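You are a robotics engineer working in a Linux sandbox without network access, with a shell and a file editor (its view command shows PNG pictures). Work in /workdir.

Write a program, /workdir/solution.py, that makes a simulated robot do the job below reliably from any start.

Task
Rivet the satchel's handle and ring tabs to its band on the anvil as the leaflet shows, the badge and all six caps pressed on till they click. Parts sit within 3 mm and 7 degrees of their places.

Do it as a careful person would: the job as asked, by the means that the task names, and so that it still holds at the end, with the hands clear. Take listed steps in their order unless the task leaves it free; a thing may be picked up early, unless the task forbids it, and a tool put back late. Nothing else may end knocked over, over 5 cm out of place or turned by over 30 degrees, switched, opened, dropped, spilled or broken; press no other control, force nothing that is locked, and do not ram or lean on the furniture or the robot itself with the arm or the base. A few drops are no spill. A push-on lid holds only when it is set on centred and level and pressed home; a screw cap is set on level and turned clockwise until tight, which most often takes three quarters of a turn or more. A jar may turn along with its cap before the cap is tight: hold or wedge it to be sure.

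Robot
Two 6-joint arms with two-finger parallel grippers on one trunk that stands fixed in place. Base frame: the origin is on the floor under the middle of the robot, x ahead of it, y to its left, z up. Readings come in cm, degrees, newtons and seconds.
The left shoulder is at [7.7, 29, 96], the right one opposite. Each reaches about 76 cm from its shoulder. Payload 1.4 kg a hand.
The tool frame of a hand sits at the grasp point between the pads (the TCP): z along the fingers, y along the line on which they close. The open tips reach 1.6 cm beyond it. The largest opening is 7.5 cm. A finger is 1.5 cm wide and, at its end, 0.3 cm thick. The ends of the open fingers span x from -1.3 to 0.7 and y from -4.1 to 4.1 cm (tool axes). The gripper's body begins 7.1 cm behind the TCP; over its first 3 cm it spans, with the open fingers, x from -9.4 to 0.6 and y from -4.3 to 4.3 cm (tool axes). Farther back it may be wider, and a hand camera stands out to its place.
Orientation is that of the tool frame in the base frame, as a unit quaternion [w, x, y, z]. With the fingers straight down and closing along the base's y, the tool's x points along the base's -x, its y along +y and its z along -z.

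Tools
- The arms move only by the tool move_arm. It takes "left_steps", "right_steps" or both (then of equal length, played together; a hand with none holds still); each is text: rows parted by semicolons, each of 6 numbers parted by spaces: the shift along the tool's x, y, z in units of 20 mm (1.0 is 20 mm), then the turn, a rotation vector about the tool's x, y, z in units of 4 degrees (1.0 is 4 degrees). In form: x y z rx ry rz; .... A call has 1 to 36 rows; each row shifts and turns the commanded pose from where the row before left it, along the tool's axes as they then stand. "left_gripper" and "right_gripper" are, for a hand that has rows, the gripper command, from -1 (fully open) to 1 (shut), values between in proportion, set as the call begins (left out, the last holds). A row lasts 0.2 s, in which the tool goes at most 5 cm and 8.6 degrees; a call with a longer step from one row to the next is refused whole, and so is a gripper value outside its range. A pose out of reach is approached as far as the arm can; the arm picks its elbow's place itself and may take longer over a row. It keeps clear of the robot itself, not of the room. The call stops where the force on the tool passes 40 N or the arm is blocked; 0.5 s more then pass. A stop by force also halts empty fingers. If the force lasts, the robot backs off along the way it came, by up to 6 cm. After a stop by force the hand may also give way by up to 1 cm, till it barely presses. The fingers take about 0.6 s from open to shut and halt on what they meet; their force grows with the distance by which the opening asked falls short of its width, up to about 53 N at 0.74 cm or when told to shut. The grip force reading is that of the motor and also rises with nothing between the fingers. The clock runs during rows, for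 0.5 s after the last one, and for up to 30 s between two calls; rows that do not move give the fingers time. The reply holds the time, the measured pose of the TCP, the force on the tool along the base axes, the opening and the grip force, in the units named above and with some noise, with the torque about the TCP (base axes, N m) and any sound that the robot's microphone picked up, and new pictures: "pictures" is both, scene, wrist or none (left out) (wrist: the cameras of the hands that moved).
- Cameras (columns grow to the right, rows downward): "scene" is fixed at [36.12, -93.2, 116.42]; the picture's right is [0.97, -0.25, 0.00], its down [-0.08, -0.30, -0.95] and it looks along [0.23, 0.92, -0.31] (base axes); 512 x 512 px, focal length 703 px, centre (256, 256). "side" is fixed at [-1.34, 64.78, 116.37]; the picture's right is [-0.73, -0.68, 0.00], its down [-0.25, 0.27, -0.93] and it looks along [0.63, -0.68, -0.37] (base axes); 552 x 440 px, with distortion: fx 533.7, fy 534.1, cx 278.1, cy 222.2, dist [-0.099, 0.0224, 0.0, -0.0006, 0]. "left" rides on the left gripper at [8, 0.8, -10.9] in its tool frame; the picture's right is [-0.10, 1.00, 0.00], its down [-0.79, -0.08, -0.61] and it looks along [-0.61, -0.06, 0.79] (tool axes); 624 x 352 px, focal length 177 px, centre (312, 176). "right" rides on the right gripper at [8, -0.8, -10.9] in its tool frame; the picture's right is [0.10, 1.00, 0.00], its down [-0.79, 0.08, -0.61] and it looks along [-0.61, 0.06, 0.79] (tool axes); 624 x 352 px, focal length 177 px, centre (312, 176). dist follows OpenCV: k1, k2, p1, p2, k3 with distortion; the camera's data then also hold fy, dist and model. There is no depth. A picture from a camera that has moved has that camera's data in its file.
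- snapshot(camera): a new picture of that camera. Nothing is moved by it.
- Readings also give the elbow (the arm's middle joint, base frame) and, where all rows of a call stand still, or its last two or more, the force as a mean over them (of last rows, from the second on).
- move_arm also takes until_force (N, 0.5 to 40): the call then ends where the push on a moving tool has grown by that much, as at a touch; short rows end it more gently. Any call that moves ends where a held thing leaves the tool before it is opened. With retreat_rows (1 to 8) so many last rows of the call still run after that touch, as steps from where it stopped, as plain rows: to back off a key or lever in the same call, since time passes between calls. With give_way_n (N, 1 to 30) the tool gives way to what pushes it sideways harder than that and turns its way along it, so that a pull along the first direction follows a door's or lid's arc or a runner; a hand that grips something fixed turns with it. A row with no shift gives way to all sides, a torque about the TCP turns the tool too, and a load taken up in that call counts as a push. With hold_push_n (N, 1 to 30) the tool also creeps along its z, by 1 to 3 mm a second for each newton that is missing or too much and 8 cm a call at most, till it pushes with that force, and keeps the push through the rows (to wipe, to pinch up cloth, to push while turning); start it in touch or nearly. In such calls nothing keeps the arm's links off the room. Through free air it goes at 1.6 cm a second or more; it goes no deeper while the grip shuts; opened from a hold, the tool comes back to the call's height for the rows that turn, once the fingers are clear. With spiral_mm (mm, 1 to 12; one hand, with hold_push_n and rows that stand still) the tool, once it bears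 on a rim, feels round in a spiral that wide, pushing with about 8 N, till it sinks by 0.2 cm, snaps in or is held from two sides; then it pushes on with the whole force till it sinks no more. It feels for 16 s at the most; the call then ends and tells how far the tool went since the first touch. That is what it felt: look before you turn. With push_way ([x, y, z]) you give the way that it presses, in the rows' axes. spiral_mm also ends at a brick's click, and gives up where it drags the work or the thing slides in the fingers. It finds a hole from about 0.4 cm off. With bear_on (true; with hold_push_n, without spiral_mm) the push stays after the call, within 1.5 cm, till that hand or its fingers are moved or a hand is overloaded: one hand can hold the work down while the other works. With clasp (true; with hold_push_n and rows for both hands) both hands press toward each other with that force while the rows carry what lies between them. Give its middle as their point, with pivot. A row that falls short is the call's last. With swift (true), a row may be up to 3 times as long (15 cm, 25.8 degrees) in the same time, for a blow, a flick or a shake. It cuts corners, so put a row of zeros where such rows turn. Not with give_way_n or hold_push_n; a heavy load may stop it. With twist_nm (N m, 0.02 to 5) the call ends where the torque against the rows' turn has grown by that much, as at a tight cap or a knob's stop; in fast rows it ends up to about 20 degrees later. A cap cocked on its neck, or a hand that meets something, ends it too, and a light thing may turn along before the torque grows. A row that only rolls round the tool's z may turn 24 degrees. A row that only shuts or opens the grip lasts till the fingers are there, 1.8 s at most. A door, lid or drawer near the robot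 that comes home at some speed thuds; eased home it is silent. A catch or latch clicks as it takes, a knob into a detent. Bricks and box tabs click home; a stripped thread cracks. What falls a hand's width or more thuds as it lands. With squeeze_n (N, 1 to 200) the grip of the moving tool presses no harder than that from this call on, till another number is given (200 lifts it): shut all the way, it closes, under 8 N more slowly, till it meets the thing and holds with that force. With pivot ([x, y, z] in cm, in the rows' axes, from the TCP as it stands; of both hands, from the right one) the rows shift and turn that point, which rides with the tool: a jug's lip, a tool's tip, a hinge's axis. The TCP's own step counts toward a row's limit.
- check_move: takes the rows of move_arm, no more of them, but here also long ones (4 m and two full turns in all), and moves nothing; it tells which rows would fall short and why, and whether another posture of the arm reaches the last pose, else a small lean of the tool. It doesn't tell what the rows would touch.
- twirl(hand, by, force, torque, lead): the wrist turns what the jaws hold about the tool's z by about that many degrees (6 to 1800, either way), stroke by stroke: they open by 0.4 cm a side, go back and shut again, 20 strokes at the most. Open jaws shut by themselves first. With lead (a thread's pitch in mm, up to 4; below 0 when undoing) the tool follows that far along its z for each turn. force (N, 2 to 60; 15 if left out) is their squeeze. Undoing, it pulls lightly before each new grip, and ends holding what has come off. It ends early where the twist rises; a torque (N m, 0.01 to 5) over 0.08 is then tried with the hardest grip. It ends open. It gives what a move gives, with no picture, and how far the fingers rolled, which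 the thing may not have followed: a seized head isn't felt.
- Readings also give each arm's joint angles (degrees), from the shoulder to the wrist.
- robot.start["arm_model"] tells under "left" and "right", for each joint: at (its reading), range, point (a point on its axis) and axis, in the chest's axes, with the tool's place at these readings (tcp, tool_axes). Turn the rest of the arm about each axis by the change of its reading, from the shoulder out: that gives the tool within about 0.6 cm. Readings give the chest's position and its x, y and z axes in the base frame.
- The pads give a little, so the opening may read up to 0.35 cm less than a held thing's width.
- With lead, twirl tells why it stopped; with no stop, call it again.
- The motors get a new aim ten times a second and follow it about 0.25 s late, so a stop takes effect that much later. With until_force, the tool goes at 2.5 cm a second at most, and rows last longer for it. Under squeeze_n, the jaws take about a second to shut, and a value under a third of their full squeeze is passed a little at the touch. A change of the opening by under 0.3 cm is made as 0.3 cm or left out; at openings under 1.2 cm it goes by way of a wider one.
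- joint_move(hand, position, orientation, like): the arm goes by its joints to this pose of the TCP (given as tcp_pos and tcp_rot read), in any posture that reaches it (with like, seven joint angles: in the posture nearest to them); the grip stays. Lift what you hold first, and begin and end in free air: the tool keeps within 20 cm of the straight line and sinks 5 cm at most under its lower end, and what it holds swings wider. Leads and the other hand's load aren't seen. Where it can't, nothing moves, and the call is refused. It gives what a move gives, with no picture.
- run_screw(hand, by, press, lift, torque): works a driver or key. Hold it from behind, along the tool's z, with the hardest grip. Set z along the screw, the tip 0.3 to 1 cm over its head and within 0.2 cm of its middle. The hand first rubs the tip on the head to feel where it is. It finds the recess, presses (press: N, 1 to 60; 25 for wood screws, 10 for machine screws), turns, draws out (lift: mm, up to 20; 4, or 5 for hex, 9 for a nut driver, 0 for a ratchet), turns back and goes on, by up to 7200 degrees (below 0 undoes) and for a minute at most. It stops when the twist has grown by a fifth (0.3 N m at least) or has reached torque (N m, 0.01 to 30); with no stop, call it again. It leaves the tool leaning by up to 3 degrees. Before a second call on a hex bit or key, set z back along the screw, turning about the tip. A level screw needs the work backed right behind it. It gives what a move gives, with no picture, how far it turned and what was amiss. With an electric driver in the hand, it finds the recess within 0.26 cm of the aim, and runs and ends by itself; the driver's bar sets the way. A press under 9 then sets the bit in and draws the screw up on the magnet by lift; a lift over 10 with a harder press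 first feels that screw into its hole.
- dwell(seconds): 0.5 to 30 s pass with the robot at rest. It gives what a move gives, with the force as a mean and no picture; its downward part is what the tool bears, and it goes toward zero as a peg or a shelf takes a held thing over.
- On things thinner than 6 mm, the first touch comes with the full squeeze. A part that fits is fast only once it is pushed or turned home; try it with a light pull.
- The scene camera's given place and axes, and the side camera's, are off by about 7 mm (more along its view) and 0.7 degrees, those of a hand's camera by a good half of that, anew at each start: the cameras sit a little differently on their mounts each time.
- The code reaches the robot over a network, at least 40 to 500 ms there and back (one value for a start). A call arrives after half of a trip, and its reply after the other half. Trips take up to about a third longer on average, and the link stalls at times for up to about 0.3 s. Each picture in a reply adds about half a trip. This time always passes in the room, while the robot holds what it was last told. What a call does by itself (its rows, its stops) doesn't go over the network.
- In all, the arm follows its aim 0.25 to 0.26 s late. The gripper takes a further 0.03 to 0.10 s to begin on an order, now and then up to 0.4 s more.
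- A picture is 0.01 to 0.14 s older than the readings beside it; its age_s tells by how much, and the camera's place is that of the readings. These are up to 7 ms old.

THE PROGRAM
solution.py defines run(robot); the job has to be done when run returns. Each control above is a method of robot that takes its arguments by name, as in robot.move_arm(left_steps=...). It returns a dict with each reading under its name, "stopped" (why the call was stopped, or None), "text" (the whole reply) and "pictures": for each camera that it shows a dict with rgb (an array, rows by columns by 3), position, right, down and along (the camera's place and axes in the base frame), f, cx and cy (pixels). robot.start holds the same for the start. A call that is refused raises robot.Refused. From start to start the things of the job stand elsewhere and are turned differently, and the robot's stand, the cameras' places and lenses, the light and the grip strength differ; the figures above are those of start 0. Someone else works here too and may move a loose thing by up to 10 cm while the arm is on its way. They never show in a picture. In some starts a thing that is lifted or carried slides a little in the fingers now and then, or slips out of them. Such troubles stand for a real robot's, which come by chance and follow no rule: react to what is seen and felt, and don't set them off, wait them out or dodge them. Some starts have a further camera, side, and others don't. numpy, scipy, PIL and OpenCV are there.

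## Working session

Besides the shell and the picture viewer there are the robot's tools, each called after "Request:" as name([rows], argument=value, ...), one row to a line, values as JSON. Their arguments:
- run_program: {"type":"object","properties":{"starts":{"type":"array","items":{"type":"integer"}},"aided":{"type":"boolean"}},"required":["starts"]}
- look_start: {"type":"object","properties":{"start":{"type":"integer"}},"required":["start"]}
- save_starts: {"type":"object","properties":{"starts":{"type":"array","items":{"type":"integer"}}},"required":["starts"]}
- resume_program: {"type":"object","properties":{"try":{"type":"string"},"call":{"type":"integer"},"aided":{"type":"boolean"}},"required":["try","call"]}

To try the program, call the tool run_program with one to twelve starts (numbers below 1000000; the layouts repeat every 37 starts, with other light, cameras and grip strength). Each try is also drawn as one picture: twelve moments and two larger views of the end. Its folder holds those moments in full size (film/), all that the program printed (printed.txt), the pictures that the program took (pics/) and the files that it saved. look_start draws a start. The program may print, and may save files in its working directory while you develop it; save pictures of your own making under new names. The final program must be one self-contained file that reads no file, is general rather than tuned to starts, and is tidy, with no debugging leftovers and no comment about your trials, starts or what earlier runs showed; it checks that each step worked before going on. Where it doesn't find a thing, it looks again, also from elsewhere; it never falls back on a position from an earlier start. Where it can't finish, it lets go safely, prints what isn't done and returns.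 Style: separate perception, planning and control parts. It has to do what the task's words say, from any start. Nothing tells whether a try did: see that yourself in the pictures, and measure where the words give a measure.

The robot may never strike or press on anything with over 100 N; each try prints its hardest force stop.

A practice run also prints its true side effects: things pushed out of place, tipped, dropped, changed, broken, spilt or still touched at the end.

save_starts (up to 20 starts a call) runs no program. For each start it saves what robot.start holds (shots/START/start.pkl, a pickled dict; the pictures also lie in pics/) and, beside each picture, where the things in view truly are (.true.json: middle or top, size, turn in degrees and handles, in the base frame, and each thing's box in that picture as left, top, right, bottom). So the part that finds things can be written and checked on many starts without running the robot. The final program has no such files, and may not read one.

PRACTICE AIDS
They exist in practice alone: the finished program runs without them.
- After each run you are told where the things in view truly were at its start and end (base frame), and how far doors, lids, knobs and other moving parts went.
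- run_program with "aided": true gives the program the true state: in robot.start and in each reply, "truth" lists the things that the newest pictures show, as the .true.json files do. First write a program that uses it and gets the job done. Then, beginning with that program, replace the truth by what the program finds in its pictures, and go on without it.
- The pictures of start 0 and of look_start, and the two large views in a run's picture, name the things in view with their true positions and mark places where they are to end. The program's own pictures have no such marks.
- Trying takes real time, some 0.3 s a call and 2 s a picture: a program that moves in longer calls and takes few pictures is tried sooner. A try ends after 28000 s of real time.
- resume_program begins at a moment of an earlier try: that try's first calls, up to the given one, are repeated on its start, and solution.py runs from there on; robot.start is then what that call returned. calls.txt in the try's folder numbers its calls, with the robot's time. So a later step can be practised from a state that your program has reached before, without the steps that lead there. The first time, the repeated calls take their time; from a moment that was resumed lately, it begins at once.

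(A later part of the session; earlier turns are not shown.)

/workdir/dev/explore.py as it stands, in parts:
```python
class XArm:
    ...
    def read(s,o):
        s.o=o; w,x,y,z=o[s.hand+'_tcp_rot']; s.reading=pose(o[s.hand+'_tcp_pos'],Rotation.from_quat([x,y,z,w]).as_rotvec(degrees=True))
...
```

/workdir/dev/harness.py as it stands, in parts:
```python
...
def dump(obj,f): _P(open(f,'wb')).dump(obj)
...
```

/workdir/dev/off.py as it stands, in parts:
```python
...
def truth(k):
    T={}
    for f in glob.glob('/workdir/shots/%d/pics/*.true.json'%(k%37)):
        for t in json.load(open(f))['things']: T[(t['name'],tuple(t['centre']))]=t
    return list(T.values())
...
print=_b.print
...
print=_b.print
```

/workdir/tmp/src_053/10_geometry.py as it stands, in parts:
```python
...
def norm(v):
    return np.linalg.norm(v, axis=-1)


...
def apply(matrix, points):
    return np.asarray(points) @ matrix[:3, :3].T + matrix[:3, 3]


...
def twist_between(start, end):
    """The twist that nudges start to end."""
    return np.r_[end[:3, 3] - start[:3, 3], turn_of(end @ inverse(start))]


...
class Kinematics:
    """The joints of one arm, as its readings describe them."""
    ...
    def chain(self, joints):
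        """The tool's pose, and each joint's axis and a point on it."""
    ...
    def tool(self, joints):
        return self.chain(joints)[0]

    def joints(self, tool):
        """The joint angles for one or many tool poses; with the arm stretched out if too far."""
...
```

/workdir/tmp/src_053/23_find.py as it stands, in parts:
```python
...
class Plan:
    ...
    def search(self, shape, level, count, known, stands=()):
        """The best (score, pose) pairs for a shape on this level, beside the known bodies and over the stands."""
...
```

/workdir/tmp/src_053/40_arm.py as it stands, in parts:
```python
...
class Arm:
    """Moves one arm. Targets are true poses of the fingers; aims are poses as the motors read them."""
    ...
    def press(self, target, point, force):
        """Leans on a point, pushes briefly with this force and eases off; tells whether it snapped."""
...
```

```bash
cd /workdir; cat src/10_geometry.py; cat dev/harness.py dev/dbg.py dev/off.py; cat tmp/p2.py
```

```text
"""Rivets a satchel's handle and ring tabs to its band on the anvil.

The file has four parts: geometry, perception, planning and control; the job at the end ties
them together. Lengths are in cm, angles in degrees, and poses are 4 x 4 matrices.
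"""
import collections
import contextlib
import functools
import heapq
import itertools

import cv2
import numpy as np
from scipy.linalg import block_diag
from scipy.spatial import ConvexHull
from scipy.spatial.transform import Rotation


class Trouble(Exception):
    """A step did not work, but may when it is tried again."""


# =============================================================================================
# Geometry
# =============================================================================================

X, Y, Z = np.eye(3)


def norm(v):
    return np.linalg.norm(v, axis=-1)


def dot(a, b):
    return np.sum(a * b, -1)


def unit(v):
    return v / np.maximum(norm(v), 1e-12)[..., None]


def wrap(angle, period=360.0):
    return (angle + period / 2) % period - period / 2


def heading(v):
    return np.degrees(np.arctan2(v[1], v[0]))


def angle_between(a, b):
    return np.degrees(np.arctan2(norm(np.cross(a, b)), np.dot(a, b)))


def pose(place=(0, 0, 0), turn=(0, 0, 0)):
    """The pose with this origin and this rotation vector."""
    matrix = np.eye(4)
    matrix[:3, :3] = cv2.Rodrigues(np.radians(np.asarray(turn, float)))[0]
    matrix[:3, 3] = place
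    return matrix


def frame(place, x, y, z):
    matrix = np.eye(4)
    matrix[:3] = np.column_stack([x, y, z, place])
    return matrix


def inverse(matrix):
    result = np.eye(4)
    result[:3, :3] = matrix[:3, :3].T
    result[:3, 3] = -matrix[:3, 3] @ matrix[:3, :3]
    return result


def apply(matrix, points):
    return np.asarray(points) @ matrix[:3, :3].T + matrix[:3, 3]


def turn_of(matrix):
    return Rotation.from_matrix(matrix[..., :3, :3]).as_rotvec(degrees=True)


def tilt_of(matrix):
    return angle_between(matrix[:3, 2], Z)


def shifted(matrix, shift):
    return pose(shift) @ matrix


def nudged(matrix, twist):
    """The pose shifted by twist[:3] and turned about its own origin by twist[3:], in outer axes."""
    result = pose(turn=twist[3:]) @ matrix
    result[:3, 3] = matrix[:3, 3] + twist[:3]
    return result


def twist_between(start, end):
    """The twist that nudges start to end."""
    return np.r_[end[:3, 3] - start[:3, 3], turn_of(end @ inverse(start))]


def levelled(matrix, like):
    """The pose with the height and the tilt of another."""
    return nudged(like, twist_between(like, matrix) * [1, 1, 0, 0, 0, 1])


def pointing(place, yaw, tilt=0.0, lean=0.0):
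    """A tool pose with the fingers down, tilted towards the heading yaw and leaning sideways."""
    return pose(place, yaw * Z) @ pose(turn=-lean * X) @ pose(turn=(180 - tilt) * Y)


class Kinematics:
    """The joints of one arm, as its readings describe them."""

    LIMITS = np.array([[-148, 173], [-88, 118], [14, 175], [-88, 88], [2, 178], [-118, 118]])
    SHOULDER, UPPER_ARM, FOREARM, WRIST, FLANGE = 2.0, 26.4, (24.5, 6.0), 7.4, (4.4, 16.63)
    LEDGE = (9.5, -10.3)  # the x and z of its edge, from the arm's base

    def __init__(self, hand, chest):
        self.sign = 1 if hand == "right" else -1
        self.base = np.asarray(chest) + [6.0, -30.0 * self.sign, 0]

    def chain(self, joints):
        """The tool's pose, and each joint's axis and a point on it."""
        links = [((0, 0, 0), self.sign * Z, 0), (self.SHOULDER * X, Y, 0),
                 (self.UPPER_ARM * Z, Y, 90), ((self.FOREARM[0], 0, self.FOREARM[1]), Y, 90),
                 (-self.WRIST * Z, -self.sign * X, 90), ((0, 0, 0), -self.sign * Z, 0)]
        link, axes, points = pose(self.base), [], []
        for (offset, axis, zero), angle in zip(links, joints):
            link = link @ pose(offset, axis * (angle - zero))
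            axes.append(link[:3, :3] @ axis)
            points.append(link[:3, 3])
        tool = link @ pose((-self.FLANGE[0], 0, -self.FLANGE[1]), 180 * Y)
        return tool, np.array(axes), np.array(points)

    def tool(self, joints):
        return self.chain(joints)[0]

    def joints(self, tool):
        """The joint angles for one or many tool poses; with the arm stretched out if too far."""
        x, _, z, place = np.moveaxis(tool[..., :3, :], -1, 0)
        wrist = place - self.FLANGE[0] * x - self.FLANGE[1] * z - self.base
        swing = np.arctan2(wrist[..., 1], wrist[..., 0])
        out = np.stack([np.cos(swing), np.sin(swing), 0 * swing], -1)
        pitch = np.arctan2(dot(z, out), z[..., 2]) % (2 * np.pi)
        lean = np.arcsin(np.clip(z[..., 1] * out[..., 0] - z[..., 0] * out[..., 1], -1, 1))
        back = np.cos(pitch)[..., None] * out - np.sin(pitch)[..., None] * Z
        roll = np.arctan2(dot(np.cross(back, x), z), dot(back, x))
        u = dot(wrist, out) - self.SHOULDER - self.WRIST * np.sin(pitch)
        v = wrist[..., 2] - self.WRIST * np.cos(pitch)
        a, b = self.UPPER_ARM, np.hypot(*self.FOREARM)
        bend = np.arccos(np.clip((u * u + v * v - a * a - b * b) / (2 * a * b), -1, 1))
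        lift = np.arctan2(u, v) - np.arctan2(b * np.sin(bend), a + b * np.cos(bend))
        elbow = bend + np.arctan2(self.FOREARM[1], self.FOREARM[0])
        return np.degrees(np.stack([self.sign * swing, lift, elbow, pitch - lift - elbow,
                                    np.pi / 2 - self.sign * lean, self.sign * roll], -1))

    def margins(self, joints):
        """How far each joint is from its limits."""
        return np.minimum(joints - self.LIMITS[:, 0], self.LIMITS[:, 1] - joints)

    def trunk_gap(self, tool):
        """How far the camera, the gripper and the fingers are from the ledge at the trunk's front."""
        balls = np.array([(8.8, -0.8 * self.sign, -12.2, 1), (-4.2, 0, -8.3, 1), (-1, 0, -1.4, 1)])
        beyond = balls @ tool[..., [0, 2], :].swapaxes(-1, -2) - self.base[[0, 2]] - self.LEDGE
        return np.min(norm(np.maximum(beyond, 0)) + np.minimum(beyond.max(-1), 0) - [2, 8.3, 3.6], -1)

    def loads(self, joints):
        """The torque of the arm's own weight on each joint, in N m."""
        tool, axes, points = self.chain(joints)
        masses = np.array([0, 1.2, 1.0, 0.45, 0.4, 0.7])
        centres = np.array([points[0], points[1:3].mean(0), points[2:4].mean(0), points[3],
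                            points[4], points[4] + 7 * tool[:3, 2]])
        beyond = np.triu(np.ones((6, 6))) * masses
        levers = beyond @ centres - beyond.sum(1)[:, None] * points
        return 0.0981 * (axes[:, 1] * levers[:, 0] - axes[:, 0] * levers[:, 1])

# ---- dev harness ----
import pickle as _pk, os as _os, time as _time, traceback as _tb, glob as _glob
np.set_printoptions(precision=2,suppress=True,linewidth=200)
LIMIT=1400
class Recorder:
    def __init__(s, robot, n0=0):
        s.r = robot; s.start = robot.start; s.Refused = robot.Refused; s.n=n0
    def __getattr__(s, name):
        if name.startswith('__'): raise AttributeError(name)
        f = getattr(s.r, name)
        def call(**k):
            s.n+=1
            if s.n==LIMIT: raise RuntimeError('call limit')
            o = f(**k)
            with open('log.txt','a') as g: _b.print('##',s.n,name,{a:b for a,b in k.items() if 'steps' not in a},'\n'+o['text'],file=g)
            for l in o['text'].split('\n'):
                if l.startswith('heard'): print('    HEARD',l,'call',s.n)
            return o
        return call
def _shapes(): return {k:v for k,v in globals().items() if isinstance(v,Shape) and k.isupper()}
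class _P(_pk.Pickler):
    def persistent_id(s,o):
        if isinstance(o,Shape):
            for k,v in _shapes().items():
                if v is o: return ('shape',k)
        if isinstance(o,type) and globals().get(o.__name__) is o and o.__module__==Eye.__module__: return ('class',o.__name__)
        if isinstance(o,Recorder): return ('robot',)
        if isinstance(o,np.ndarray) and o.shape[:2]==(352,624):
            if o.dtype!=np.uint8: return ('none',)
            return ('png',id(o),cv2.imencode('.png',o)[1].tobytes())
        if isinstance(o,np.ndarray) and o.size>300000: return ('none',)
def dump(obj,f): _P(open(f,'wb')).dump(obj)
def load(f,robot=None):
    class U(_pk.Unpickler):
        def persistent_load(s,p):
            if p[0] in('shape','class'): return globals()[p[1]]
            if p[0]=='png': return cv2.imdecode(np.frombuffer(p[2],np.uint8),-1)
            return robot if p[0]=='robot' else None
    return U(open(f,'rb')).load()

def resume(robot,f):
    robot=Recorder(robot); S=load('/workdir/runs/'+f,robot); robot.n=S['n']; return robot,S
def reaching(arm,place,tilt,roll=0): return pointing(place,heading(np.asarray(place)-arm.kinematics.base),tilt)@pose(turn=roll*Z)
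def tips(F,x=0.0,h=0.0): return F@pose((-x,0,-(FINGER_END-h)))
def said(a): return [l for l in a.reply['text'].split('\n') if not l.startswith(('left','right','chest','time','stops so')) or 'reach' in l]
import builtins as _b
def dprint(*a,**k):
    with open('dev.txt','a') as f: _b.print(*a,file=f,**k)

def keep(view,hands):
    VV[:]=[view]; _os.makedirs('v',exist_ok=True)
    dump(dict(v=view,sc=hands.scene,held=hands.held,truth=hands.arm.reply.get('truth')),'v/%04d.pkl'%hands.arm.robot.n)
cv2.setNumThreads(1)
print=dprint; VV=[]
T0=_time.time()
_TN={'post':'rivet post','cap':'rivet cap','strip':'stiffening strip','band':'leather band','handle':'leather handle','ring tab':'ring tab','badge':'oval badge'}
def _truth(a,b,near):
    L=[t for t in a.reply.get('truth',[]) if t['name']==_TN[b.shape.name]]
    return min(L,key=lambda t:norm(np.array(t['centre'])-near)) if L else None
def TR(a,b):
    P=b.pose if b.holder is None else a.fingers@b.pose; t=_truth(a,b,P[:3,3])
    return t and 'T %s y%d t%d'%(t['centre'],t['yaw'],t['tilt'])
def terr(a,b,v):
    P=outer_frame(v,b); m=apply(P,b.shape.middle); t=_truth(a,b,m)
    return t and 'T-est %s t%d/%d'%(np.array(t['centre'])-m,t['tilt'],tilt_of(P))
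def describe(p): return '%s %s t%d %.2f'%(p[1].shape.name,p[1].place.round(1),tilt_of(p[1].pose),p[0])
def plan_text(b,t):
    G=t.start@t.grasp.fingers; E=t.goal@t.grasp.fingers
    return '%s %s->%s %s cost %.1f tilt %.0f->%.0f az %.0f->%.0f at %s'%(b.shape.name,b.place.round(1),t.goal[:3,3].round(1),t.eye.hand,t.cost,angle_between(G[:3,2],-Z),angle_between(E[:3,2],-Z),wrap(heading(G[:3,1])-90),wrap(heading(E[:3,1])-90),t.grasp.point_in_part.round(1))
def stock(job):
    print('STOCK',*['%s(%.1f,%.1f,%.1f%s)'%(b.shape.name,*b.place,' t%d'%tilt_of(b.pose) if tilt_of(b.pose)>5 else '') for b in job.scene.loose])

def DEV_TURN(job,slot):
    if not _os.path.exists('/workdir/tmp/TURN'): return
    tab=slot.part; home=slot.home(job.scene,tab.pose)
    try:
        measure_swivel(tab,home,job.look_at([slot]),job.scene.bodies()); print('DEVTURN before',twist_between(home,tab.pose),TR(job.hands.arm,tab))
        g=[x for x in grasps_of(TAB) if (x.width<1)==(slot.along>0)]
        t=job.hands.first_possible(job.planner.transfers(tab.pose,[home@pose(turn=16*Z)],g,job.scene.standing(tab)))
        print('PLAN devturn',plan_text(tab,t)); job.hands.swivel(tab,t)
    except Exception: print(_tb.format_exc())
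import sys; sys.path.insert(0,'/workdir/dev')
from util import *
for f in sorted(glob.glob('/workdir/src/*.py')): exec(compile(open(f).read(),f,'exec'))
def getviews(run):
    L=loadlog(run); st=L[0][2]; eyes={h:Eye(h,st) for h in('left','right')}
    V=[View(eyes[h],o) for n,k,o in L[1:] for h in o.get('pictures',{}) if h in eyes]
    return L,eyes,V
def truth(k):
    T={}
    for f in glob.glob('/workdir/shots/%d/pics/*.true.json'%(k%37)):
        for t in json.load(open(f))['things']: T[(t['name'],tuple(t['centre']))]=t
    return list(T.values())
def rect(v,T,ea,eb,res,ch=None):
    A,B=np.meshgrid(np.arange(ea[0],ea[1],res)+res/2,np.arange(eb[1],eb[0],-res)-res/2)
    uv=v.project(apply(T,np.dstack([A,B,0*A])))
    return sample(v.raw if ch is None else channel(v.raw/v.white,ch),uv,cv2.INTER_CUBIC),sample(v.clear,uv,cv2.INTER_NEAREST)
S9=[0,1,2,3,4,5,8,14,17,22,28,35]
def draw(v,bodies,s=3,box=None,blockers=(),found=True,reach=2):
    im=zoom(v.raw,s).copy(); U=[]
    for b in bodies:
        for look,P,uv,n in outline_samples(v,b,blockers):
            U.append(uv)
            for p in uv: cv2.circle(im,tuple(((p+.5)*s-.5).round().astype(int)),0 if s<6 else 1,(255,0,0),-1)
    if box is not None:
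        if np.isscalar(box):
            c=np.vstack(U).mean(0) if U else v.project(outer_frame(v,bodies[0])[:3,3]); c=np.clip(c,box,[624-box,352-box]); box=(c[0]-box,c[1]-box,c[0]+box,c[1]+box)
        x0,y0,x1,y1=[int(a)*s for a in box]; im=im[y0:y1,x0:x1]
    return im
def calib(V):
    eyes=list({v.eye:0 for v in V})
    marks,S=calibrate_on_spots(V); A=Body(ANVIL,Plan(V,.25,(22,-36),(72,42)).search(*PATTERNS[ANVIL])[0][1],(1,1,.0,0,0,2))
    for r in (4,3): adjust([trace(v,A,r) for v in V],[A],tolerance=r/2)
    for r in (3,2,1.5,1.5):
        T=[trace(v,A,r,noise=1) for v in V]; adjust(S+T,[A]+marks,V,eyes,tolerance=r/3)
    return A,marks,S,T
def facing(v,o,ext,res,ch=None):
    d=unit(o-v.camera[:3,3]); a=unit(np.cross(d,Z)); b=np.cross(a,d)
    return rect(v,frame(o,a,b,-d),(-ext,ext),(-ext,ext),res,ch)[0]
def nearest(V,p,k):
    return sorted([v for v in V if v.shows(p+np.array([[1,1,0],[-1,-1,0],[1,-1,1],[-1,1,1]])*.7).all()],key=lambda v:-v.scale(p))[:k]
def loadC(k):
    C=pickle.load(open('/workdir/tmp/C.pkl','rb'))[k]; L,eyes,V=getviews('/workdir/runs/010_start%d'%k)
    for h in eyes: eyes[h].errors=C['errors'][h]; eyes[h].grip=C['grip'][h]
    for v,s in zip(V,C['slack']): v.slack=s; v.update()
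    return eyes,V,Body(ANVIL,C['anvil'],(1,1,0,0,0,2))
def tr(k,name): return [t for t in truth(k) if name in t['name']]
def blend(V,F,ea,eb,res,power=6,top=None):
    A,B=np.meshgrid(np.arange(ea[0],ea[1],res)+res/2,np.arange(eb[1],eb[0],-res)-res/2); P=apply(F,np.dstack([A,B,0*A])); tot=wt=0
    for v in V:
        uv=v.project(P); d=v.camera[:3,3]-P; w=sample(cv2.erode(v.clear,np.ones((5,5))),uv,cv2.INTER_NEAREST)*(v.scale(P)/10*np.clip(unit(d)@F[:3,2],0,1))**power*(((P-v.camera[:3,3])@v.camera[:3,2])>2)
        tot=tot+w[...,None]*sample(v.raw,uv,cv2.INTER_CUBIC)/v.white; wt=wt+w
    return tot/np.maximum(wt,1e-12)[...,None]
def ticks(im,ea,eb,res):
    im=np.ascontiguousarray(im)
    for a in range(int(np.ceil(ea[0])),int(ea[1])+1):
        x=int((a-ea[0])/res); cv2.line(im,(x,0),(x,6 if a%5 else 14),(255,255,0))
    for b in range(int(np.ceil(eb[0])),int(eb[1])+1):
        y=int((eb[1]-b)/res); cv2.line(im,(0,y),(6 if b else 14,y),(255,255,0))
    return im
SHAPES={s.name:s for s in (ANVIL,STRIP,BAND,RACK,HANDLE,TAB,BADGE,STAND,POST,CAP,BLOCK)}
def loadB(k):
    eyes,V,A=loadC(k); C=pickle.load(open('/workdir/tmp/C.pkl','rb'))[k]
    return eyes,V,[Body(SHAPES[n],p,s) for n,p,s in C['bodies']]
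def infront(v,b,sc=5): return b.shape.radius>5 or (v.shows(b.place) and v.scale(b.place)>sc and (b.place-v.camera[:3,3])@v.camera[:3,2]>3)
exec(open('/workdir/dev/harness.py').read())
print=_b.print
exec(open('/workdir/dev/dbg.py').read())
print=_b.print
exec(open('/workdir/dev/off.py').read())
import re
rows=[]
for d in sorted(glob.glob('/workdir/runs/0[45]*_start*')):
    run=d.split('/')[-1]
    if int(run[:3])<44 or not os.path.exists(d+'/dev.txt'): continue
    F=[float(l.split()[1]) for l in open(d+'/dev.txt') if l.startswith('   press')]
    T=open(d+'/log.txt').read().split('## ')[1:]
    last={}; k=0; out_=[]
    for t in T:
        head=t.split('\n')[0]
        m=re.search(r'(\w+)_tcp_pos: (\[.*?\])\n\w+_tcp_rot: (\[.*?\])',t)
        if not m: continue
        h=m[1]; p=eval(m[2]); q=eval(m[3]); P=np.eye(4); P[:3,:3]=Rotation.from_quat([*q[1:],q[0]]).as_matrix(); P[:3,3]=p
        if head.endswith("{'squeeze_n': 200} "):
            out_.append((head.split()[0],h,last[h],P,'blocked' in t,'snap' in t,re.search(r'stopped in row (\d+)',t)))
        last[h]=P
    if len(out_)!=len(F): print(run,len(out_),len(F)); continue
    for (n,h,P0,P1,bl,sn,m),f in zip(out_,F):
        K=Kinematics(h,[0,0,96]); j=K.joints(P0); tool,axes,piv=K.chain(j); pt=apply(tool,[0.2,0,2.0])
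        dj=Arm.COMPLIANCE*(np.cross(axes,pt-piv)@(-0.01*f*Z)); A=K.tool(j+dj); tw=twist_between(P0,A)
        rows.append((dj[1],run,n,h,f,bl,sn,dj,norm(tw[:3]),norm(tw[3:]),j,K.joints(P1)-j,K.margins(j+dj).min()))
rows.sort(key=lambda r:-r[0])
for r in rows[:60]: print(*r[1:5],'BLOCK' if r[5] else '.....','snap' if r[6] else '....',r[7].round(1),'lag %.1f %.0f'%r[8:10],r[10].round(),r[11].round(1),'%.0f'%r[12])
print([ (round(r[0],1),r[1]) for r in rows[60:] if r[5]])
```

```bash
cd /workdir; grep -n -B3 -A16 "blocked" runs/053_start106/log.txt | head -120; cat tmp/p1.py
```

```text
14991-chest position: [-0.02, 0.01, 95.99]
14992-chest axes: [[1.0, 0.0001, 0.0], [-0.0001, 1.0, 0.0], [0.0, 0.0, 1.0]]
14993-stops so far: 1
14994:stopped in row 11 (left hand): the arm was blocked (hand on something outside); the commanded pose is now the measured one
14995-## 789 move_arm {} 
14996-time_s: 2213.9
14997-left_tcp_pos: [51.52, 1.63, 80.49]
14998-left_tcp_rot: [0.232, 0.507, 0.819, -0.133]
14999-left_ft_force: [-0.3, 0.6, 0.3]
15000-left_mean force: [0.08, 0.4, -0.61]
15001-left_ft_torque: [0.01, 0.02, -0.01]
15002-left_grip_width: 1.09
15003-left_grasp_force: 59.9
15004-left_joint angles: [29.3, 51.1, 0.0, 73.6, 28.4, 74.0, -30.3]
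15005-left_elbow: [25.59, 19.01, 112.58]
15006-right_tcp_pos: [24.42, -42.21, 97.48]
15007-right_tcp_rot: [0.005, 0.175, 0.984, -0.017]
15008-right_ft_force: [0.1, 0.8, -0.6]
15009-right_mean force: [0.27, -0.21, -0.17]
15010-right_ft_torque: [0.0, -0.02, -0.02]
--
15813-chest axes: [[1.0, 0.0, 0.0001], [0.0, 1.0, 0.0], [-0.0001, 0.0, 1.0]]
15814-heard: snap
15815-stops so far: 2
15816:stopped in row 12 (right hand): the arm was blocked (hand on something outside); the commanded pose is now the measured one
15817-## 828 move_arm {} 
15818-time_s: 2319.2
15819-left_tcp_pos: [25.13, 42.41, 97.58]
15820-left_tcp_rot: [0.006, -0.144, 0.99, 0.003]
15821-left_ft_force: [1.4, 0.6, 0.1]
15822-left_mean force: [0.49, 0.24, 0.1]
15823-left_ft_torque: [0.03, 0.0, 0.02]
15824-left_grip_width: 5.0
15825-left_grasp_force: 0.0
15826-left_joint angles: [-30.3, -1.0, 0.0, 106.4, 73.9, 90.1, -13.8]
15827-left_elbow: [7.3, 30.81, 122.4]
15828-right_tcp_pos: [52.25, 2.01, 79.61]
15829-right_tcp_rot: [0.251, -0.478, 0.83, 0.138]
15830-right_ft_force: [-0.6, -0.6, 1.7]
15831-right_mean force: [-1.21, -0.79, 1.69]
15832-right_ft_torque: [0.08, -0.06, 0.01]
--
17137-chest position: [-0.02, 0.0, 95.99]
17138-chest axes: [[1.0, -0.0001, 0.0], [0.0001, 1.0, 0.0], [0.0, 0.0, 1.0]]
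17139-stops so far: 3
17140:stopped in row 11 (right hand): the arm was blocked; the commanded pose is now the measured one
17141-## 885 move_arm {} 
17142-time_s: 2482.2
17143-left_tcp_pos: [24.99, 42.23, 97.68]
17144-left_tcp_rot: [0.004, -0.141, 0.99, 0.003]
17145-left_ft_force: [0.2, 0.2, -0.4]
17146-left_mean force: [0.31, -0.08, -0.15]
17147-left_ft_torque: [0.02, -0.02, -0.03]
17148-left_grip_width: 2.12
17149-left_grasp_force: 0.1
17150-left_joint angles: [-30.0, -1.3, 0.0, 106.5, 74.2, 90.1, -13.8]
17151-left_elbow: [7.19, 30.69, 122.41]
17152-right_tcp_pos: [50.71, 18.6, 80.56]
17153-right_tcp_rot: [0.389, -0.344, 0.839, 0.161]
17154-right_ft_force: [-0.3, -0.7, -0.1]
17155-right_mean force: [-0.6, -0.92, -0.82]
17156-right_ft_torque: [-0.01, 0.0, 0.0]
--
18198-chest position: [-0.01, 0.01, 95.99]
18199-chest axes: [[1.0, -0.0002, 0.0], [0.0002, 1.0, 0.0], [0.0, 0.0, 1.0]]
18200-stops so far: 4
18201:stopped in row 11 (right hand): the arm was blocked; the commanded pose is now the measured one
18202-## 934 move_arm {} 
18203-time_s: 2619.4
18204-left_tcp_pos: [24.96, 42.21, 97.68]
18205-left_tcp_rot: [0.004, -0.141, 0.99, 0.003]
18206-left_ft_force: [-0.6, 0.2, 0.4]
18207-left_mean force: [0.09, 0.23, -0.22]
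18208-left_ft_torque: [-0.02, 0.01, -0.02]
18209-left_grip_width: 2.12
18210-left_grasp_force: 0.0
18211-left_joint angles: [-30.0, -1.3, 0.0, 106.6, 74.2, 90.2, -13.8]
18212-left_elbow: [7.19, 30.69, 122.41]
18213-right_tcp_pos: [50.32, 18.91, 80.91]
18214-right_tcp_rot: [0.459, -0.114, 0.879, 0.059]
18215-right_ft_force: [-0.2, 0.0, -0.3]
18216-right_mean force: [-0.82, -1.19, -0.7]
18217-right_ft_torque: [-0.01, 0.02, 0.01]
--
19375-chest position: [-0.03, 0.0, 95.99]
19376-chest axes: [[1.0, -0.0001, 0.0001], [0.0001, 1.0, 0.0001], [-0.0001, -0.0001, 1.0]]
19377-stops so far: 5
19378:stopped in row 11 (right hand): the arm was blocked (hand on something outside); the commanded pose is now the measured one
19379-## 988 move_arm {} 
19380-time_s: 2768.2
19381-left_tcp_pos: [24.95, 42.21, 97.69]
19382-left_tcp_rot: [0.004, -0.141, 0.99, 0.003]
19383-left_ft_force: [0.1, -0.5, 0.6]
19384-left_mean force: [-0.16, 0.08, 0.16]
19385-left_ft_torque: [0.01, 0.01, 0.03]
19386-left_grip_width: 2.12
19387-left_grasp_force: 0.1
19388-left_joint angles: [-30.0, -1.3, 0.0, 106.6, 74.2, 90.2, -13.8]
19389-left_elbow: [7.19, 30.69, 122.41]
19390-right_tcp_pos: [50.79, 18.85, 80.64]
19391-right_tcp_rot: [0.392, -0.346, 0.836, 0.163]
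19392-right_ft_force: [0.7, 0.5, -1.2]
19393-right_mean force: [1.15, 1.22, -0.53]
19394-right_ft_torque: [0.04, -0.02, 0.03]
--
20508-chest position: [-0.02, 0.0, 95.99]
20509-chest axes: [[1.0, -0.0001, 0.0001], [0.0001, 1.0, 0.0], [-0.0001, 0.0, 1.0]]
20510-stops so far: 6
20511:stopped in row 11 (right hand): the arm was blocked (hand on something outside); the commanded pose is now the measured one
20512-## 1040 move_arm {} 
20513-time_s: 2916.4
20514-left_tcp_pos: [24.95, 42.21, 97.69]
20515-left_tcp_rot: [0.004, -0.141, 0.99, 0.003]
20516-left_ft_force: [0.4, 0.3, -0.9]
20517-left_mean force: [-0.09, -0.01, 0.09]
20518-left_ft_torque: [-0.04, 0.0, 0.01]
20519-left_grip_width: 2.12
20520-left_grasp_force: 0.0
20521-left_joint angles: [-30.0, -1.3, 0.0, 106.6, 74.2, 90.2, -13.8]
20522-left_elbow: [7.19, 30.69, 122.41]
import re,glob,sys
import numpy as np
for f in sorted(glob.glob('/workdir/runs/0[45]*/dev.txt')):
    run=f.split('/')[-2]
    if int(run[:3])<45: continue
    P=[]
    for l in open(f):
        if l.startswith('   press'): P.append(l)
        if 'SNAPHELD' in l:
            w=l.split(); 
            st=[p for p in P if 'stopped' in p]
            print(run,w[2],w[3],'tilt',w[5],'r',w[7],l[l.index('['):].strip(),'STOP '+re.search(r'stopped in row (\d+) \((\w+) hand\): ([^;]*)',st[0]).expand(r'\1 \2 \3') if st else '')
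            P=[]
        if l.startswith('  SNAP '): P=[]
```

```bash
cd /workdir; cat > tmp/p2.py <<'EOF'
exec(open('/workdir/dev/off.py').read())
import re
rows=[]
for d in sorted(glob.glob('/workdir/runs/0[45]*_start*')):
    run=d.split('/')[-1]
    if int(run[:3])<44 or not os.path.exists(d+'/dev.txt'): continue
    F=[float(l.split()[1]) for l in open(d+'/dev.txt') if l.startswith('   press')]
    T=open(d+'/log.txt').read().split('## ')[1:]
    last=None; k=0; out_=[]
    for t in T:
        head=t.split('\n')[0]
        ms=list(re.finditer(r'(\w+)_tcp_pos: (\[.*?\])\n\w+_tcp_rot: (\[.*?\])',t))
        if not ms: continue
        cur={}
        for m in ms:
            h=m[1]; p=eval(m[2]); q=eval(m[3]); P=np.eye(4); P[:3,:3]=Rotation.from_quat([*q[1:],q[0]]).as_matrix(); P[:3,3]=p; cur[h]=P
        if head.endswith("{'squeeze_n': 200} "):
            h=min(last,key=lambda h:last[h][2,3])
            out_.append((head.split()[0],h,last[h],cur[h],'blocked' in t,'snap' in t,re.search(r'stopped in row (\d+)',t)))
        last=cur
    if len(out_)!=len(F): print(run,len(out_),len(F)); continue
    for (n,h,P0,P1,bl,sn,m),f in zip(out_,F):
        K=Kinematics(h,[0,0,96]); j=K.joints(P0); tool,axes,piv=K.chain(j); pt=apply(tool,[0.2,0,2.0])
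        dj=Arm.COMPLIANCE*(np.cross(axes,pt-piv)@(-0.01*f*Z)); A=K.tool(j+dj); tw=twist_between(P0,A)
        rows.append((dj[1],run,n,h,f,bl,sn,dj,norm(tw[:3]),norm(tw[3:]),j,K.joints(P1)-j,m and m[1]))
rows.sort(key=lambda r:-r[8])
for r in rows[:70]: print(*r[1:5],'BLOCK' if r[5] else '.....','snap' if r[6] else '....',r[7].round(1),'lag %.1f %.0f'%r[8:10],r[10].round(),r[11].round(1),r[12])
print([ (round(r[8],1),r[1]) for r in rows[70:] if r[5]])
pickle.dump(rows,open('/workdir/tmp/press.pkl','wb'))
EOF
python3 tmp/p2.py
```

```text
053_start106 884 right 29.0 BLOCK .... [ 0.  12.5  8.2 25.6 -0.6  0. ] lag 28.8 46 [48. 68. 54.  5. 93.  2.] [ 0.2  0.1  1.6 -5.  -0.3  0.3] 11
053_start106 987 right 29.0 BLOCK .... [ 0.  12.5  8.2 25.4 -0.7  0.1] lag 28.7 46 [48. 68. 53.  6. 93.  1.] [ 0.1  0.1  1.8 -5.3 -0.4  0.7] 11
053_start106 1155 right 29.0 BLOCK .... [ 0.  12.6  8.1 24.3 -0.5  0. ] lag 28.2 45 [47. 72. 46. 12. 92.  2.] [ 0.2 -0.5  3.  -5.9 -0.3 -0.1] 11
053_start106 1079 right 29.0 BLOCK .... [ 0.  12.5  8.1 24.3 -0.8  0.1] lag 28.1 45 [48. 71. 47. 11. 93.  2.] [ 0.3 -0.6  3.1 -5.6 -0.4 -0.3] 11
053_start106 933 right 29.0 BLOCK .... [ 0.  12.4  7.9 23.1 -7.1 -0.1] lag 27.2 44 [ 54.  71.  48.  10. 122.  24.] [ 0.2 -0.2  0.3 -3.7  0.6  0.6] 11
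053_start106 1039 right 29.0 BLOCK .... [ 0.  12.4  7.8 22.2 -7.  -0.1] lag 26.8 43 [ 53.  75.  40.  16. 121.  25.] [-0.  -1.1  1.3 -4.1  0.   0.2] 11
045_start9 640 right 36.0 ..... snap [ 0.  11.6  8.1 29.7  2.2  0.3] lag 26.7 49 [ 34.  37. 115. -21.  81. -10.] [ 0.2  0.1 -0.2  0.5  0.2 -0. ] None
053_start106 1117 right 29.0 BLOCK .... [ 0.  12.5  7.8 21.6 -7.2 -0. ] lag 26.6 42 [ 53.  79.  33.  21. 121.  26.] [ 0.4 -0.7  1.7 -4.7  0.5  0.7] 11
053_start110 676 right 33.0 BLOCK snap [ 0.  12.8  8.3 22.7 -2.1 -0.1] lag 26.0 44 [55. 57. 68. 12. 98. 10.] [ 0.1 -0.5  2.  -2.7 -0.1 -0.1] 12
052_start73 740 right 33.0 BLOCK .... [ 0.  12.7  8.1 21.5  4.9 -0.2] lag 25.4 43 [ 50.  59.  67.  14.  73. -16.] [ 0.  -0.7  1.7 -4.1 -0.5 -0.1] 12
053_start106 986 right 25.0 ..... .... [ 0.  10.8  7.1 22.1 -0.7  0.1] lag 25.3 40 [48. 68. 53.  5. 93.  2.] [-0.  -0.3  0.   0.8 -0.2 -0.2] None
053_start106 883 right 25.0 ..... .... [ 0.  10.8  7.  22.1 -0.6  0. ] lag 25.2 40 [48. 68. 54.  5. 93.  2.] [-0.2 -0.2  0.6 -0.3 -0.3 -0.2] None
045_start9 639 right 33.0 ..... .... [ 0.  10.6  7.5 27.2  2.   0.3] lag 24.7 45 [ 34.  37. 115. -21.  81. -10.] [-0.2 -0.   0.2 -0.2 -0.2  0. ] None
053_start106 1154 right 25.0 ..... .... [ 0.  10.8  7.  20.9 -0.5  0. ] lag 24.6 39 [47. 72. 47. 12. 93.  2.] [-0.1  0.1 -0.2  0.  -0.2 -0.1] None
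053_start106 1078 right 25.0 ..... .... [ 0.  10.8  6.9 21.  -0.7  0.1] lag 24.6 39 [48. 71. 48. 11. 93.  2.] [-0.2  0.5 -1.2  0.7 -0.1 -0. ] None
053_start106 932 right 25.0 ..... .... [ 0.  10.7  6.8 20.1 -6.1 -0.1] lag 23.8 38 [ 54.  71.  49.   8. 122.  24.] [ 0.1  0.1 -0.7  1.1 -0.1  0.1] None
053_start106 1038 right 25.0 ..... .... [ 0.  10.7  6.8 19.1 -6.  -0.1] lag 23.4 37 [ 53.  75.  40.  16. 120.  25.] [ 0.   0.1 -0.  -0.1  0.1  0.2] None
053_start106 1116 right 25.0 ..... .... [ 0.  10.8  6.7 18.7 -6.3 -0. ] lag 23.3 37 [ 53.  79.  33.  20. 121.  26.] [-0.1 -0.1  0.1  0.4 -0.3  0.1] None
053_start110 675 right 29.0 ..... .... [ 0.  11.2  7.3 19.9 -1.8 -0.1] lag 23.1 38 [55. 58. 68. 12. 98.  9.] [ 0.1 -0.1  0.1 -0.1  0.2  0.1] None
052_start73 739 right 29.0 ..... .... [ 0.  11.2  7.2 19.1  4.4 -0.2] lag 22.8 38 [ 50.  59.  66.  13.  73. -16.] [-0.  -0.4  0.5  0.3  0.2 -0. ] None
045_start9 638 right 29.0 ..... .... [ 0.   9.3  6.5 23.9  1.6  0.3] lag 22.0 40 [ 34.  37. 115. -21.  82. -10.] [-0.2  0.1 -0.2  0.1 -0.4 -0.2] None
052_start73 778 right 29.0 BLOCK .... [ 0.  11.2  7.  16.8 -8.1 -0.1] lag 21.8 36 [ 59.  64.  58.  22. 121.  36.] [ 0.1 -0.5  1.5 -2.1  0.3 -0.2] 12
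053_start106 788 left 36.0 BLOCK .... [ 0.  12.5  7.9 16.7  4.2  0.3] lag 21.7 37 [ 29.  52.  76.  23.  74. -30.] [-0.1 -0.4  1.3 -2.1 -0.5 -0.3] 11
048_start59 1047 right 39.0 ..... .... [ 0.  11.   7.6 21.8  5.7 -0.5] lag 21.6 41 [ 20.  32. 117.  -5.  74. -16.] [ 0.  -0.  -0.   0.1 -0.1 -0.1] None
045_start13 576 right 39.0 ..... .... [ 0.  11.2  7.7 19.6  4.5  0.1] lag 20.8 39 [ 33.  34. 110.   3.  76. -22.] [ 0.1  0.1 -0.4  0.5  0.1 -0.1] None
046_start37 615 right 33.0 ..... snap [ 0.  10.7  7.1 18.9 -0.9 -0.3] lag 20.7 37 [26. 42. 98.  5. 95. 11.] [-0.1 -0.1  0.6 -0.9 -0.2 -0.2] None
046_start37 552 right 25.0 ..... snap [ 0.   9.8  6.3 17.4  4.  -0.3] lag 20.6 34 [ 37.  60.  67.  10.  72. -14.] [-0.1 -0.3  0.9 -0.8 -0.2 -0.1] None
053_start106 985 right 20.0 ..... .... [ 0.   8.7  5.6 17.7 -0.6  0.1] lag 20.6 32 [48. 69. 52.  6. 93.  1.] [-0.1 -0.5  1.2 -0.8 -0.1  0.1] None
053_start106 882 right 20.0 ..... .... [ 0.   8.7  5.6 17.7 -0.5  0. ] lag 20.6 32 [48. 68. 53.  5. 93.  2.] [-0.  -0.3  0.4  0.  -0.2  0.1] None
053_start106 827 right 33.0 BLOCK snap [ 0.  11.8  7.3 15.1  3.5  0.1] lag 20.5 34 [ 32.  56.  67.  27.  76. -24.] [-0.1 -0.1  0.9 -1.3 -0.5 -0.1] 12
049_start136 911 right 33.0 BLOCK snap [ 0.  12.3  7.3 13.5  0.8 -0.2] lag 20.4 33 [28. 65. 48. 38. 88.  1.] [-0.2 -0.3  0.9 -1.1 -0.5 -0.1] 11
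053_start110 674 right 25.0 ..... .... [ 0.   9.7  6.3 17.2 -1.6 -0. ] lag 20.2 33 [55. 58. 68. 12. 98. 10.] [-0.  -0.1  0.2 -0.1 -0.2 -0.1] None
053_start106 1077 right 20.0 ..... .... [ 0.   8.6  5.6 16.9 -0.6  0.1] lag 20.1 31 [48. 71. 49. 10. 93.  2.] [-0.   0.4 -0.9  0.8 -0.1  0.1] None
053_start106 787 left 33.0 ..... .... [ 0.  11.4  7.2 15.3  3.9  0.3] lag 20.1 34 [ 29.  52.  76.  23.  74. -30.] [ 0.   0.1 -0.  -0.   0.1  0. ] None
053_start106 1153 right 20.0 ..... .... [ 0.   8.6  5.6 16.8 -0.4  0. ] lag 20.0 31 [47. 71. 48. 11. 93.  2.] [-0.   0.6 -1.3  0.9 -0.2  0.1] None
048_start59 1046 right 36.0 ..... .... [ 0.  10.1  7.  20.   5.3 -0.4] lag 20.0 37 [ 20.  32. 117.  -4.  74. -16.] [-0.   0.   0.1 -0.4  0.   0.1] None
052_start73 738 right 25.0 ..... .... [ 0.   9.7  6.2 16.5  3.7 -0.1] lag 19.9 32 [ 50.  59.  66.  13.  73. -16.] [ 0.   0.  -0.1  0.1 -0.2 -0.1] None
053_start110 611 right 33.0 ..... snap [ 0.  10.1  6.9 18.1  2.9  0. ] lag 19.4 35 [ 39.  37. 105.   3.  79. -15.] [-0.2  0.1  0.1 -0.  -0.2 -0.3] None
053_start106 931 right 20.0 ..... .... [ 0.   8.5  5.4 15.9 -4.9 -0.1] lag 19.3 30 [ 54.  72.  46.  10. 122.  24.] [-0.1 -0.9  2.2 -1.9  0.1  0.1] None
045_start13 575 right 36.0 ..... .... [ 0.  10.3  7.1 17.9  4.3  0. ] lag 19.2 36 [ 33.  34. 110.   4.  75. -23.] [ 0.1 -0.1  0.3 -0.4  0.3  0.3] None
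048_start51 645 right 25.0 ..... snap [ 0.   8.8  6.  18.3  1.9  0.1] lag 19.2 33 [ 31.  45.  94.  -3.  80. -11.] [ 0.2 -0.1  0.6 -0.8  0.5 -0. ] None
045_start9 637 right 25.0 ..... .... [ 0.   8.1  5.6 20.6  1.5  0.2] lag 19.1 34 [ 34.  37. 115. -21.  81. -10.] [ 0.3 -0.1  0.3 -0.2  0.6  0.3] None
052_start73 777 right 25.0 ..... .... [ 0.   9.7  6.  14.6 -6.9 -0.1] lag 19.0 31 [ 59.  63.  58.  22. 121.  36.] [-0.   0.2 -0.4  0.3  0.3  0.1] None
053_start106 1037 right 20.0 ..... .... [ 0.   8.6  5.4 15.3 -4.9 -0. ] lag 19.0 30 [ 53.  76.  39.  17. 121.  25.] [-0.1 -0.3  1.1 -0.7 -0.4  0.4] None
053_start106 1115 right 20.0 ..... .... [ 0.   8.6  5.4 14.9 -4.9 -0. ] lag 18.8 29 [ 53.  78.  35.  20. 121.  25.] [ 0.   1.2 -2.2  0.8  0.5  0.1] None
048_start51 626 right 29.0 ..... snap [ 0.  10.3  6.5 14.5 -2.4 -0.1] lag 18.7 31 [ 37.  53.  72.  23. 101.  19.] [ 0.  -0.4  1.2 -1.5  0.2 -0.1] None
048_start59 1045 right 33.0 ..... .... [ 0.   9.3  6.4 18.4  4.9 -0.4] lag 18.5 34 [ 20.  32. 117.  -5.  74. -16.] [ 0.1 -0.  -0.1  0.2  0.2  0. ] None
046_start37 614 right 29.0 ..... .... [ 0.   9.4  6.3 16.7 -0.8 -0.3] lag 18.4 32 [26. 42. 98.  5. 95. 11.] [-0.   0.  -0.1  0.2  0.1 -0. ] None
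050_start63 580 right 20.0 ..... snap [ 0.   8.2  5.3 15.6 -0.4  0.1] lag 18.4 29 [50. 63. 62.  8. 92.  0.] [-0.1  0.1 -0.  -0.  -0.4  0. ] None
049_start136 1086 left 20.0 ..... snap [ 0.   8.3  5.3 14.8  0.7  0.2] lag 18.2 28 [21. 69. 50. 16. 85. -9.] [-0.  -0.1  0.9 -1.3 -0.4 -0.1] None
053_start106 826 right 29.0 ..... .... [ 0.  10.4  6.4 13.2  3.1  0.1] lag 18.2 30 [ 33.  56.  67.  27.  76. -24.] [-0.  -0.1  0.2 -0.2  0.2  0.1] None
049_start136 910 right 29.0 ..... .... [ 0.  10.8  6.5 11.8  0.7 -0.2] lag 18.1 29 [28. 66. 47. 39. 88.  1.] [-0.  -0.3  0.6 -0.4  0.1  0.1] None
045_start13 574 right 33.0 ..... .... [ 0.   9.5  6.5 16.8  3.5  0.1] lag 18.0 33 [ 33.  34. 111.   3.  76. -22.] [-0.6  0.3 -0.5  0.8 -1.1 -0.5] None
048_start56 610 left 29.0 ..... snap [ 0.  10.1  6.4 13.8 -0.9  0.1] lag 17.9 30 [49. 51. 76. 21. 93.  4.] [-0.1  0.2 -0.1  0.1 -0.2 -0.2] None
052_start74 927 left 25.0 ..... snap [ 0.   8.3  5.7 17.5 -2.7  0.2] lag 17.9 32 [ 31.  40. 102.  -5. 102.   9.] [-0.1  0.3 -0.4  0.5 -0.2 -0.1] None
053_start106 786 left 29.0 ..... .... [ 0.  10.1  6.3 13.5  3.4  0.3] lag 17.8 30 [ 29.  52.  75.  23.  74. -30.] [-0.1 -0.1  0.1 -0.  -0.2  0.1] None
048_start56 643 left 29.0 ..... snap [ 0.  10.3  6.3 12.3  5.6  0.1] lag 17.8 29 [ 46.  57.  65.  30.  67. -38.] [-0.1  0.3 -0.3  0.4  0.1  0. ] None
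045_start13 545 right 29.0 ..... snap [ 0.  10.2  6.4 13.1  1.1  0.1] lag 17.8 30 [ 48.  53.  72.  24.  85. -10.] [-0.1 -0.2  0.5 -0.2 -0.   0.1] None
047_start81 713 right 29.0 ..... snap [ 0.  10.2  6.2 11.6  4.6 -0.4] lag 17.2 28 [ 31.  57.  66.  30.  73. -22.] [-0.1  0.1  0.1  0.   0.  -0.2] None
053_start110 610 right 29.0 ..... .... [ 0.   8.8  6.  15.8  2.7 -0. ] lag 17.1 31 [ 38.  37. 105.   4.  79. -16.] [ 0.4  0.1  0.1 -0.4  0.4  0.3] None
046_start37 594 left 25.0 ..... snap [ 0.   8.3  5.6 15.2  4.5  0.4] lag 16.8 29 [ 23.  43.  96.   5.  68. -33.] [ 0.1  0.3 -0.3  0.1 -0.2  0.1] None
046_start37 551 right 20.0 ..... .... [ 0.   7.8  5.  13.8  3.2 -0.2] lag 16.7 27 [ 37.  60.  66.  11.  72. -14.] [-0.1 -0.2  0.8 -1.  -0.3  0. ] None
050_start64 628 right 29.0 ..... snap [ 0.   9.8  6.2 11.9  1.2  0.1] lag 16.7 28 [ 15.  51.  75.  26.  84. -13.] [-0.   0.4 -0.7  0.8 -0.1  0.1] None
050_start64 699 right 20.0 ..... snap [ 0.   7.8  5.  13.7 -4.8 -0.2] lag 16.6 27 [ 40.  59.  67.  11. 119.  30.] [ 0.2 -0.3  1.1 -1.3  0.4  0.5] None
050_start64 652 right 29.0 ..... snap [ 0.   9.9  6.1 11.1  5.   0.2] lag 16.5 28 [ 14.  53.  72.  30.  69. -41.] [ 0.   0.3 -0.5  0.4  0.1  0. ] None
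048_start51 625 right 25.0 ..... .... [ 0.   8.9  5.7 12.7 -2.1 -0.1] lag 16.4 27 [ 37.  53.  72.  22. 101.  19.] [-0.  -0.  -0.1  0.5 -0.4 -0. ] None
048_start59 1044 right 29.0 ..... .... [ 0.   8.1  5.7 16.2  4.3 -0.3] lag 16.4 30 [ 20.  32. 117.  -5.  74. -16.] [-0.1 -0.  -0.   0.2 -0.   0. ] None
050_start64 567 right 20.0 ..... snap [ 0.   8.   5.  12.7  5.3  0.1] lag 16.4 26 [ 30.  67.  52.  22.  59. -34.] [ 0.  -0.1  0.4 -0.2  0.1  0.1] None
053_start110 673 right 20.0 ..... .... [ 0.   7.8  5.  13.7 -1.3 -0. ] lag 16.4 26 [55. 58. 68. 13. 98. 10.] [-0.1 -0.2  0.4 -0.4  0.1 -0. ] None
048_start59 953 left 33.0 ..... snap [ 0.   9.9  6.4 11.6  6.4  0.3] lag 16.3 29 [ 25.  42.  93.  22.  66. -48.] [ 0.3 -0.1  0.5 -0.6  0.2  0.1] None
[]
```

```bash
cd /workdir; cat src/20_camera.py | sed -n 1,140p; grep -n "^TABLE\|^FINGER_END\|^LOOKING" src/*.py; python3 - <<'EOF'
exec(open('/workdir/dev/off.py').read())
for t in truth(32): print(t['name'],t['centre'],t.get('size'))
EOF
```

```text
# =============================================================================================
# Perception
# =============================================================================================

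TABLE = 74.0
FINGER_END = 1.6


class Eye:
    """The camera of one hand, and what is known of how its true pose differs from the read one.

    The differences are joint offsets, the joints' sag under the arm's weight, the camera's seat
    on its mount, and a shift of the whole arm.
    """

    SPREAD = np.r_[0.4, 0.8, 0.7, 2, 1.5, 2.5, 0.04, 0.07, 0.3, 0.5, [0.08] * 3, [0.2] * 3, 1, 0.4, 0.4]
    SAG = np.array([0.06, 0.08, 0.3, 0.7])  # degrees per N m

    def __init__(self, hand, start):
        self.hand = hand
        self.kinematics = Kinematics(hand, start["chest position"])
        self.grip = inverse(read_camera(start["pictures"][hand])) @ read_tool(start, hand)  # in the camera's axes
        self.errors = np.zeros(len(self.SPREAD))
        self.lash = np.zeros(6)  # how far the joints trail their motors at present
        self.bench, self.white = pose((45, 0, TABLE)), None  # where to take the table's colour, and the last one

    def bend(self, joints):
        """How far the true joint angles are from the read ones."""
        sag = (self.SAG + self.errors[6:10]) * self.kinematics.loads(joints)[1:5]
        return self.errors[:6] + np.r_[0, sag, 0]

    def seat(self):
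        return inverse(self.grip) @ pose(self.errors[10:13], self.errors[13:16])

    def camera(self, joints, slack=0):
        """The true camera pose, and how it is nudged by each joint and by each of the errors."""
        tool, axes, points = self.kinematics.chain(joints + self.bend(joints) + slack)
        camera = tool @ self.seat()
        by_joint = np.c_[np.radians(np.cross(axes, camera[:3, 3] - points)), axes].T
        by_sag = by_joint[:, 1:5] * self.kinematics.loads(joints)[1:5]
        by_errors = np.c_[by_joint, by_sag, np.kron(np.eye(2), camera[:3, :3]), np.eye(6, 3)]
        return shifted(camera, self.errors[16:]), by_joint, by_errors

    def fingers(self, joints):
        """The true pose of the fingers at these joint readings."""
        tool = self.kinematics.tool(joints + self.bend(joints))
        return shifted(tool @ self.seat() @ self.grip, self.errors[16:])

    def joints_for(self, fingers):
        """The joint readings at which the fingers truly have this pose."""
        tool = shifted(fingers, -self.errors[16:]) @ inverse(self.seat() @ self.grip)
        true = self.kinematics.joints(tool)
        return true - self.bend(true - self.errors[:6])


def read_tool(reply, hand):
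    turn = Rotation.from_quat(np.roll(reply[hand + "_tcp_rot"], -1))
    return pose(reply[hand + "_tcp_pos"], turn.as_rotvec(degrees=True))


def read_camera(picture):
    axes = np.column_stack([picture["right"], picture["down"], picture["along"]])
    return pose(picture["position"], turn_of(axes))


def hull(points):
    return cv2.convexHull(np.asarray(points, np.float32), returnPoints=False)[:, 0]


def fill(mask, outline, value=1):
    corners = np.round(np.clip(outline, -2000, 2000) * 16).astype(np.int32)
    cv2.fillConvexPoly(mask, corners[hull(outline)], value, shift=4)


def finger_solids(opening):
    """The two fingers in the tool frame, each as a stack of convex pieces."""
    # height above the tip, x of the slanted edge, y of the inner and of the outer face
    sections = [(0, -0.52, 0.0, 0.27), (2.64, -2.77, 0.07, 0.75), (5, -5.03, 0.27, 1.74),
                (6.4, -9.4, 0.3, 2.1), (8.7, -9.4, 0.3, 2.5)]
    return [np.array([(x, side * (opening / 2 + y), FINGER_END - height)
                      for height, edge, *faces in pair for x in (edge, 0.7) for y in faces])
            for pair in zip(sections, sections[1:]) for side in (-1, 1)]


class View:
    """One picture of a hand camera, white-balanced on the table."""

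    SLACK = np.array([0.07, 0.04, 0.06, 0.06, 0.07, 0.07])  # how far the joints may be from the model

    def __init__(self, eye, reply):
        picture = reply["pictures"][eye.hand]
        self.eye = eye
        self.focal = picture["f"]
        self.centre = np.array([picture["cx"], picture["cy"]]) - 0.5
        self.opening = reply[eye.hand + "_grip_width"]
        self.joints = eye.kinematics.joints(read_tool(reply, eye.hand)) + eye.lash
        self.slack = np.zeros(6)
        self.update()
        self.raw = picture["rgb"]
        self.balance()

    def balance(self):
        self.clear = self.beside_gripper()
        self.white = self.table_colour()

    def update(self):
        self.camera, self.by_slack, self.by_errors = self.eye.camera(self.joints, self.slack)

    @property
    def fingers(self):
        return self.camera @ self.eye.grip

    def pixels(self, seen):
        """The pixels of points given in the camera's axes."""
        return seen[..., :2] / np.maximum(seen[..., 2:], 0.5) * self.focal + self.centre

    def project(self, points):
        return self.pixels(apply(inverse(self.camera), points))

    def rays(self, pixels):
        flat = (np.asarray(pixels) - self.centre) / self.focal
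        return np.concatenate([flat, np.ones_like(flat[..., :1])], -1) @ self.camera[:3, :3].T

    def on_level(self, pixels, level):
        """The points at this height that the pixels show."""
        rays = self.rays(pixels)
        depth = (level - self.camera[2, 3]) / np.minimum(rays[..., 2:], -1e-3)
        return self.camera[:3, 3] + rays * depth

    def scale(self, points):
        """Pixels per cm at these points."""
        return self.focal / np.maximum((points - self.camera[:3, 3]) @ self.camera[:3, 2], 0.5)

    def beside_gripper(self, margin=2):
        mask = np.zeros(self.raw.shape[:2], np.uint8)
        body = np.array(list(itertools.product((-9.4, 0.7), (-4.6, 4.6), (-6.8, -10.0))))
        for solid in finger_solids(self.opening) + [body]:
            fill(mask, self.pixels(apply(self.eye.grip, solid)))
src/20_camera.py:7:TABLE = 74.0
src/20_camera.py:8:FINGER_END = 1.6
src/22_parts.py:77:LOOKING = 5.0  # the opening of a hand that only looks
src/22_parts.py:78:LOOKING_HAND = filled(gripper(LOOKING))
stiffening strip [43.2, 38.7, 76.1] [26.8, 2.8, 0.2]
leather band [43.2, 32.0, 76.2] [28.4, 4.0, 0.3]
rivet post [54.4, 4.3, 75.6] [1.1, 1.1, 1.6]
rivet post [63.7, -14.7, 74.8] [1.1, 1.1, 1.6]
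rivet post [60.0, -7.3, 74.8] [1.1, 1.1, 1.6]
rivet post [69.6, -1.2, 74.8] [1.1, 1.1, 1.6]
rivet post [50.1, -21.5, 76.0] [1.1, 1.1, 1.6]
rivet post [49.9, -7.6, 74.8] [1.1, 1.1, 1.6]
leather handle [59.4, 9.5, 76.7] [21.2, 2.4, 5.6]
ring tab [34.8, 21.1, 75.5] [2.9, 3.1, 3.0]
ring tab [67.7, 8.6, 75.5] [2.9, 3.1, 3.0]
rivet cap [56.9, -20.7, 75.7] [1.2, 1.2, 1.0]
rivet cap [40.0, -3.6, 74.5] [1.2, 1.2, 1.0]
rivet cap [54.8, -2.9, 75.3] [1.2, 1.2, 1.0]
rivet cap [36.2, 4.2, 74.5] [1.2, 1.2, 1.0]
rivet cap [54.2, 12.7, 75.3] [1.2, 1.2, 1.0]
```

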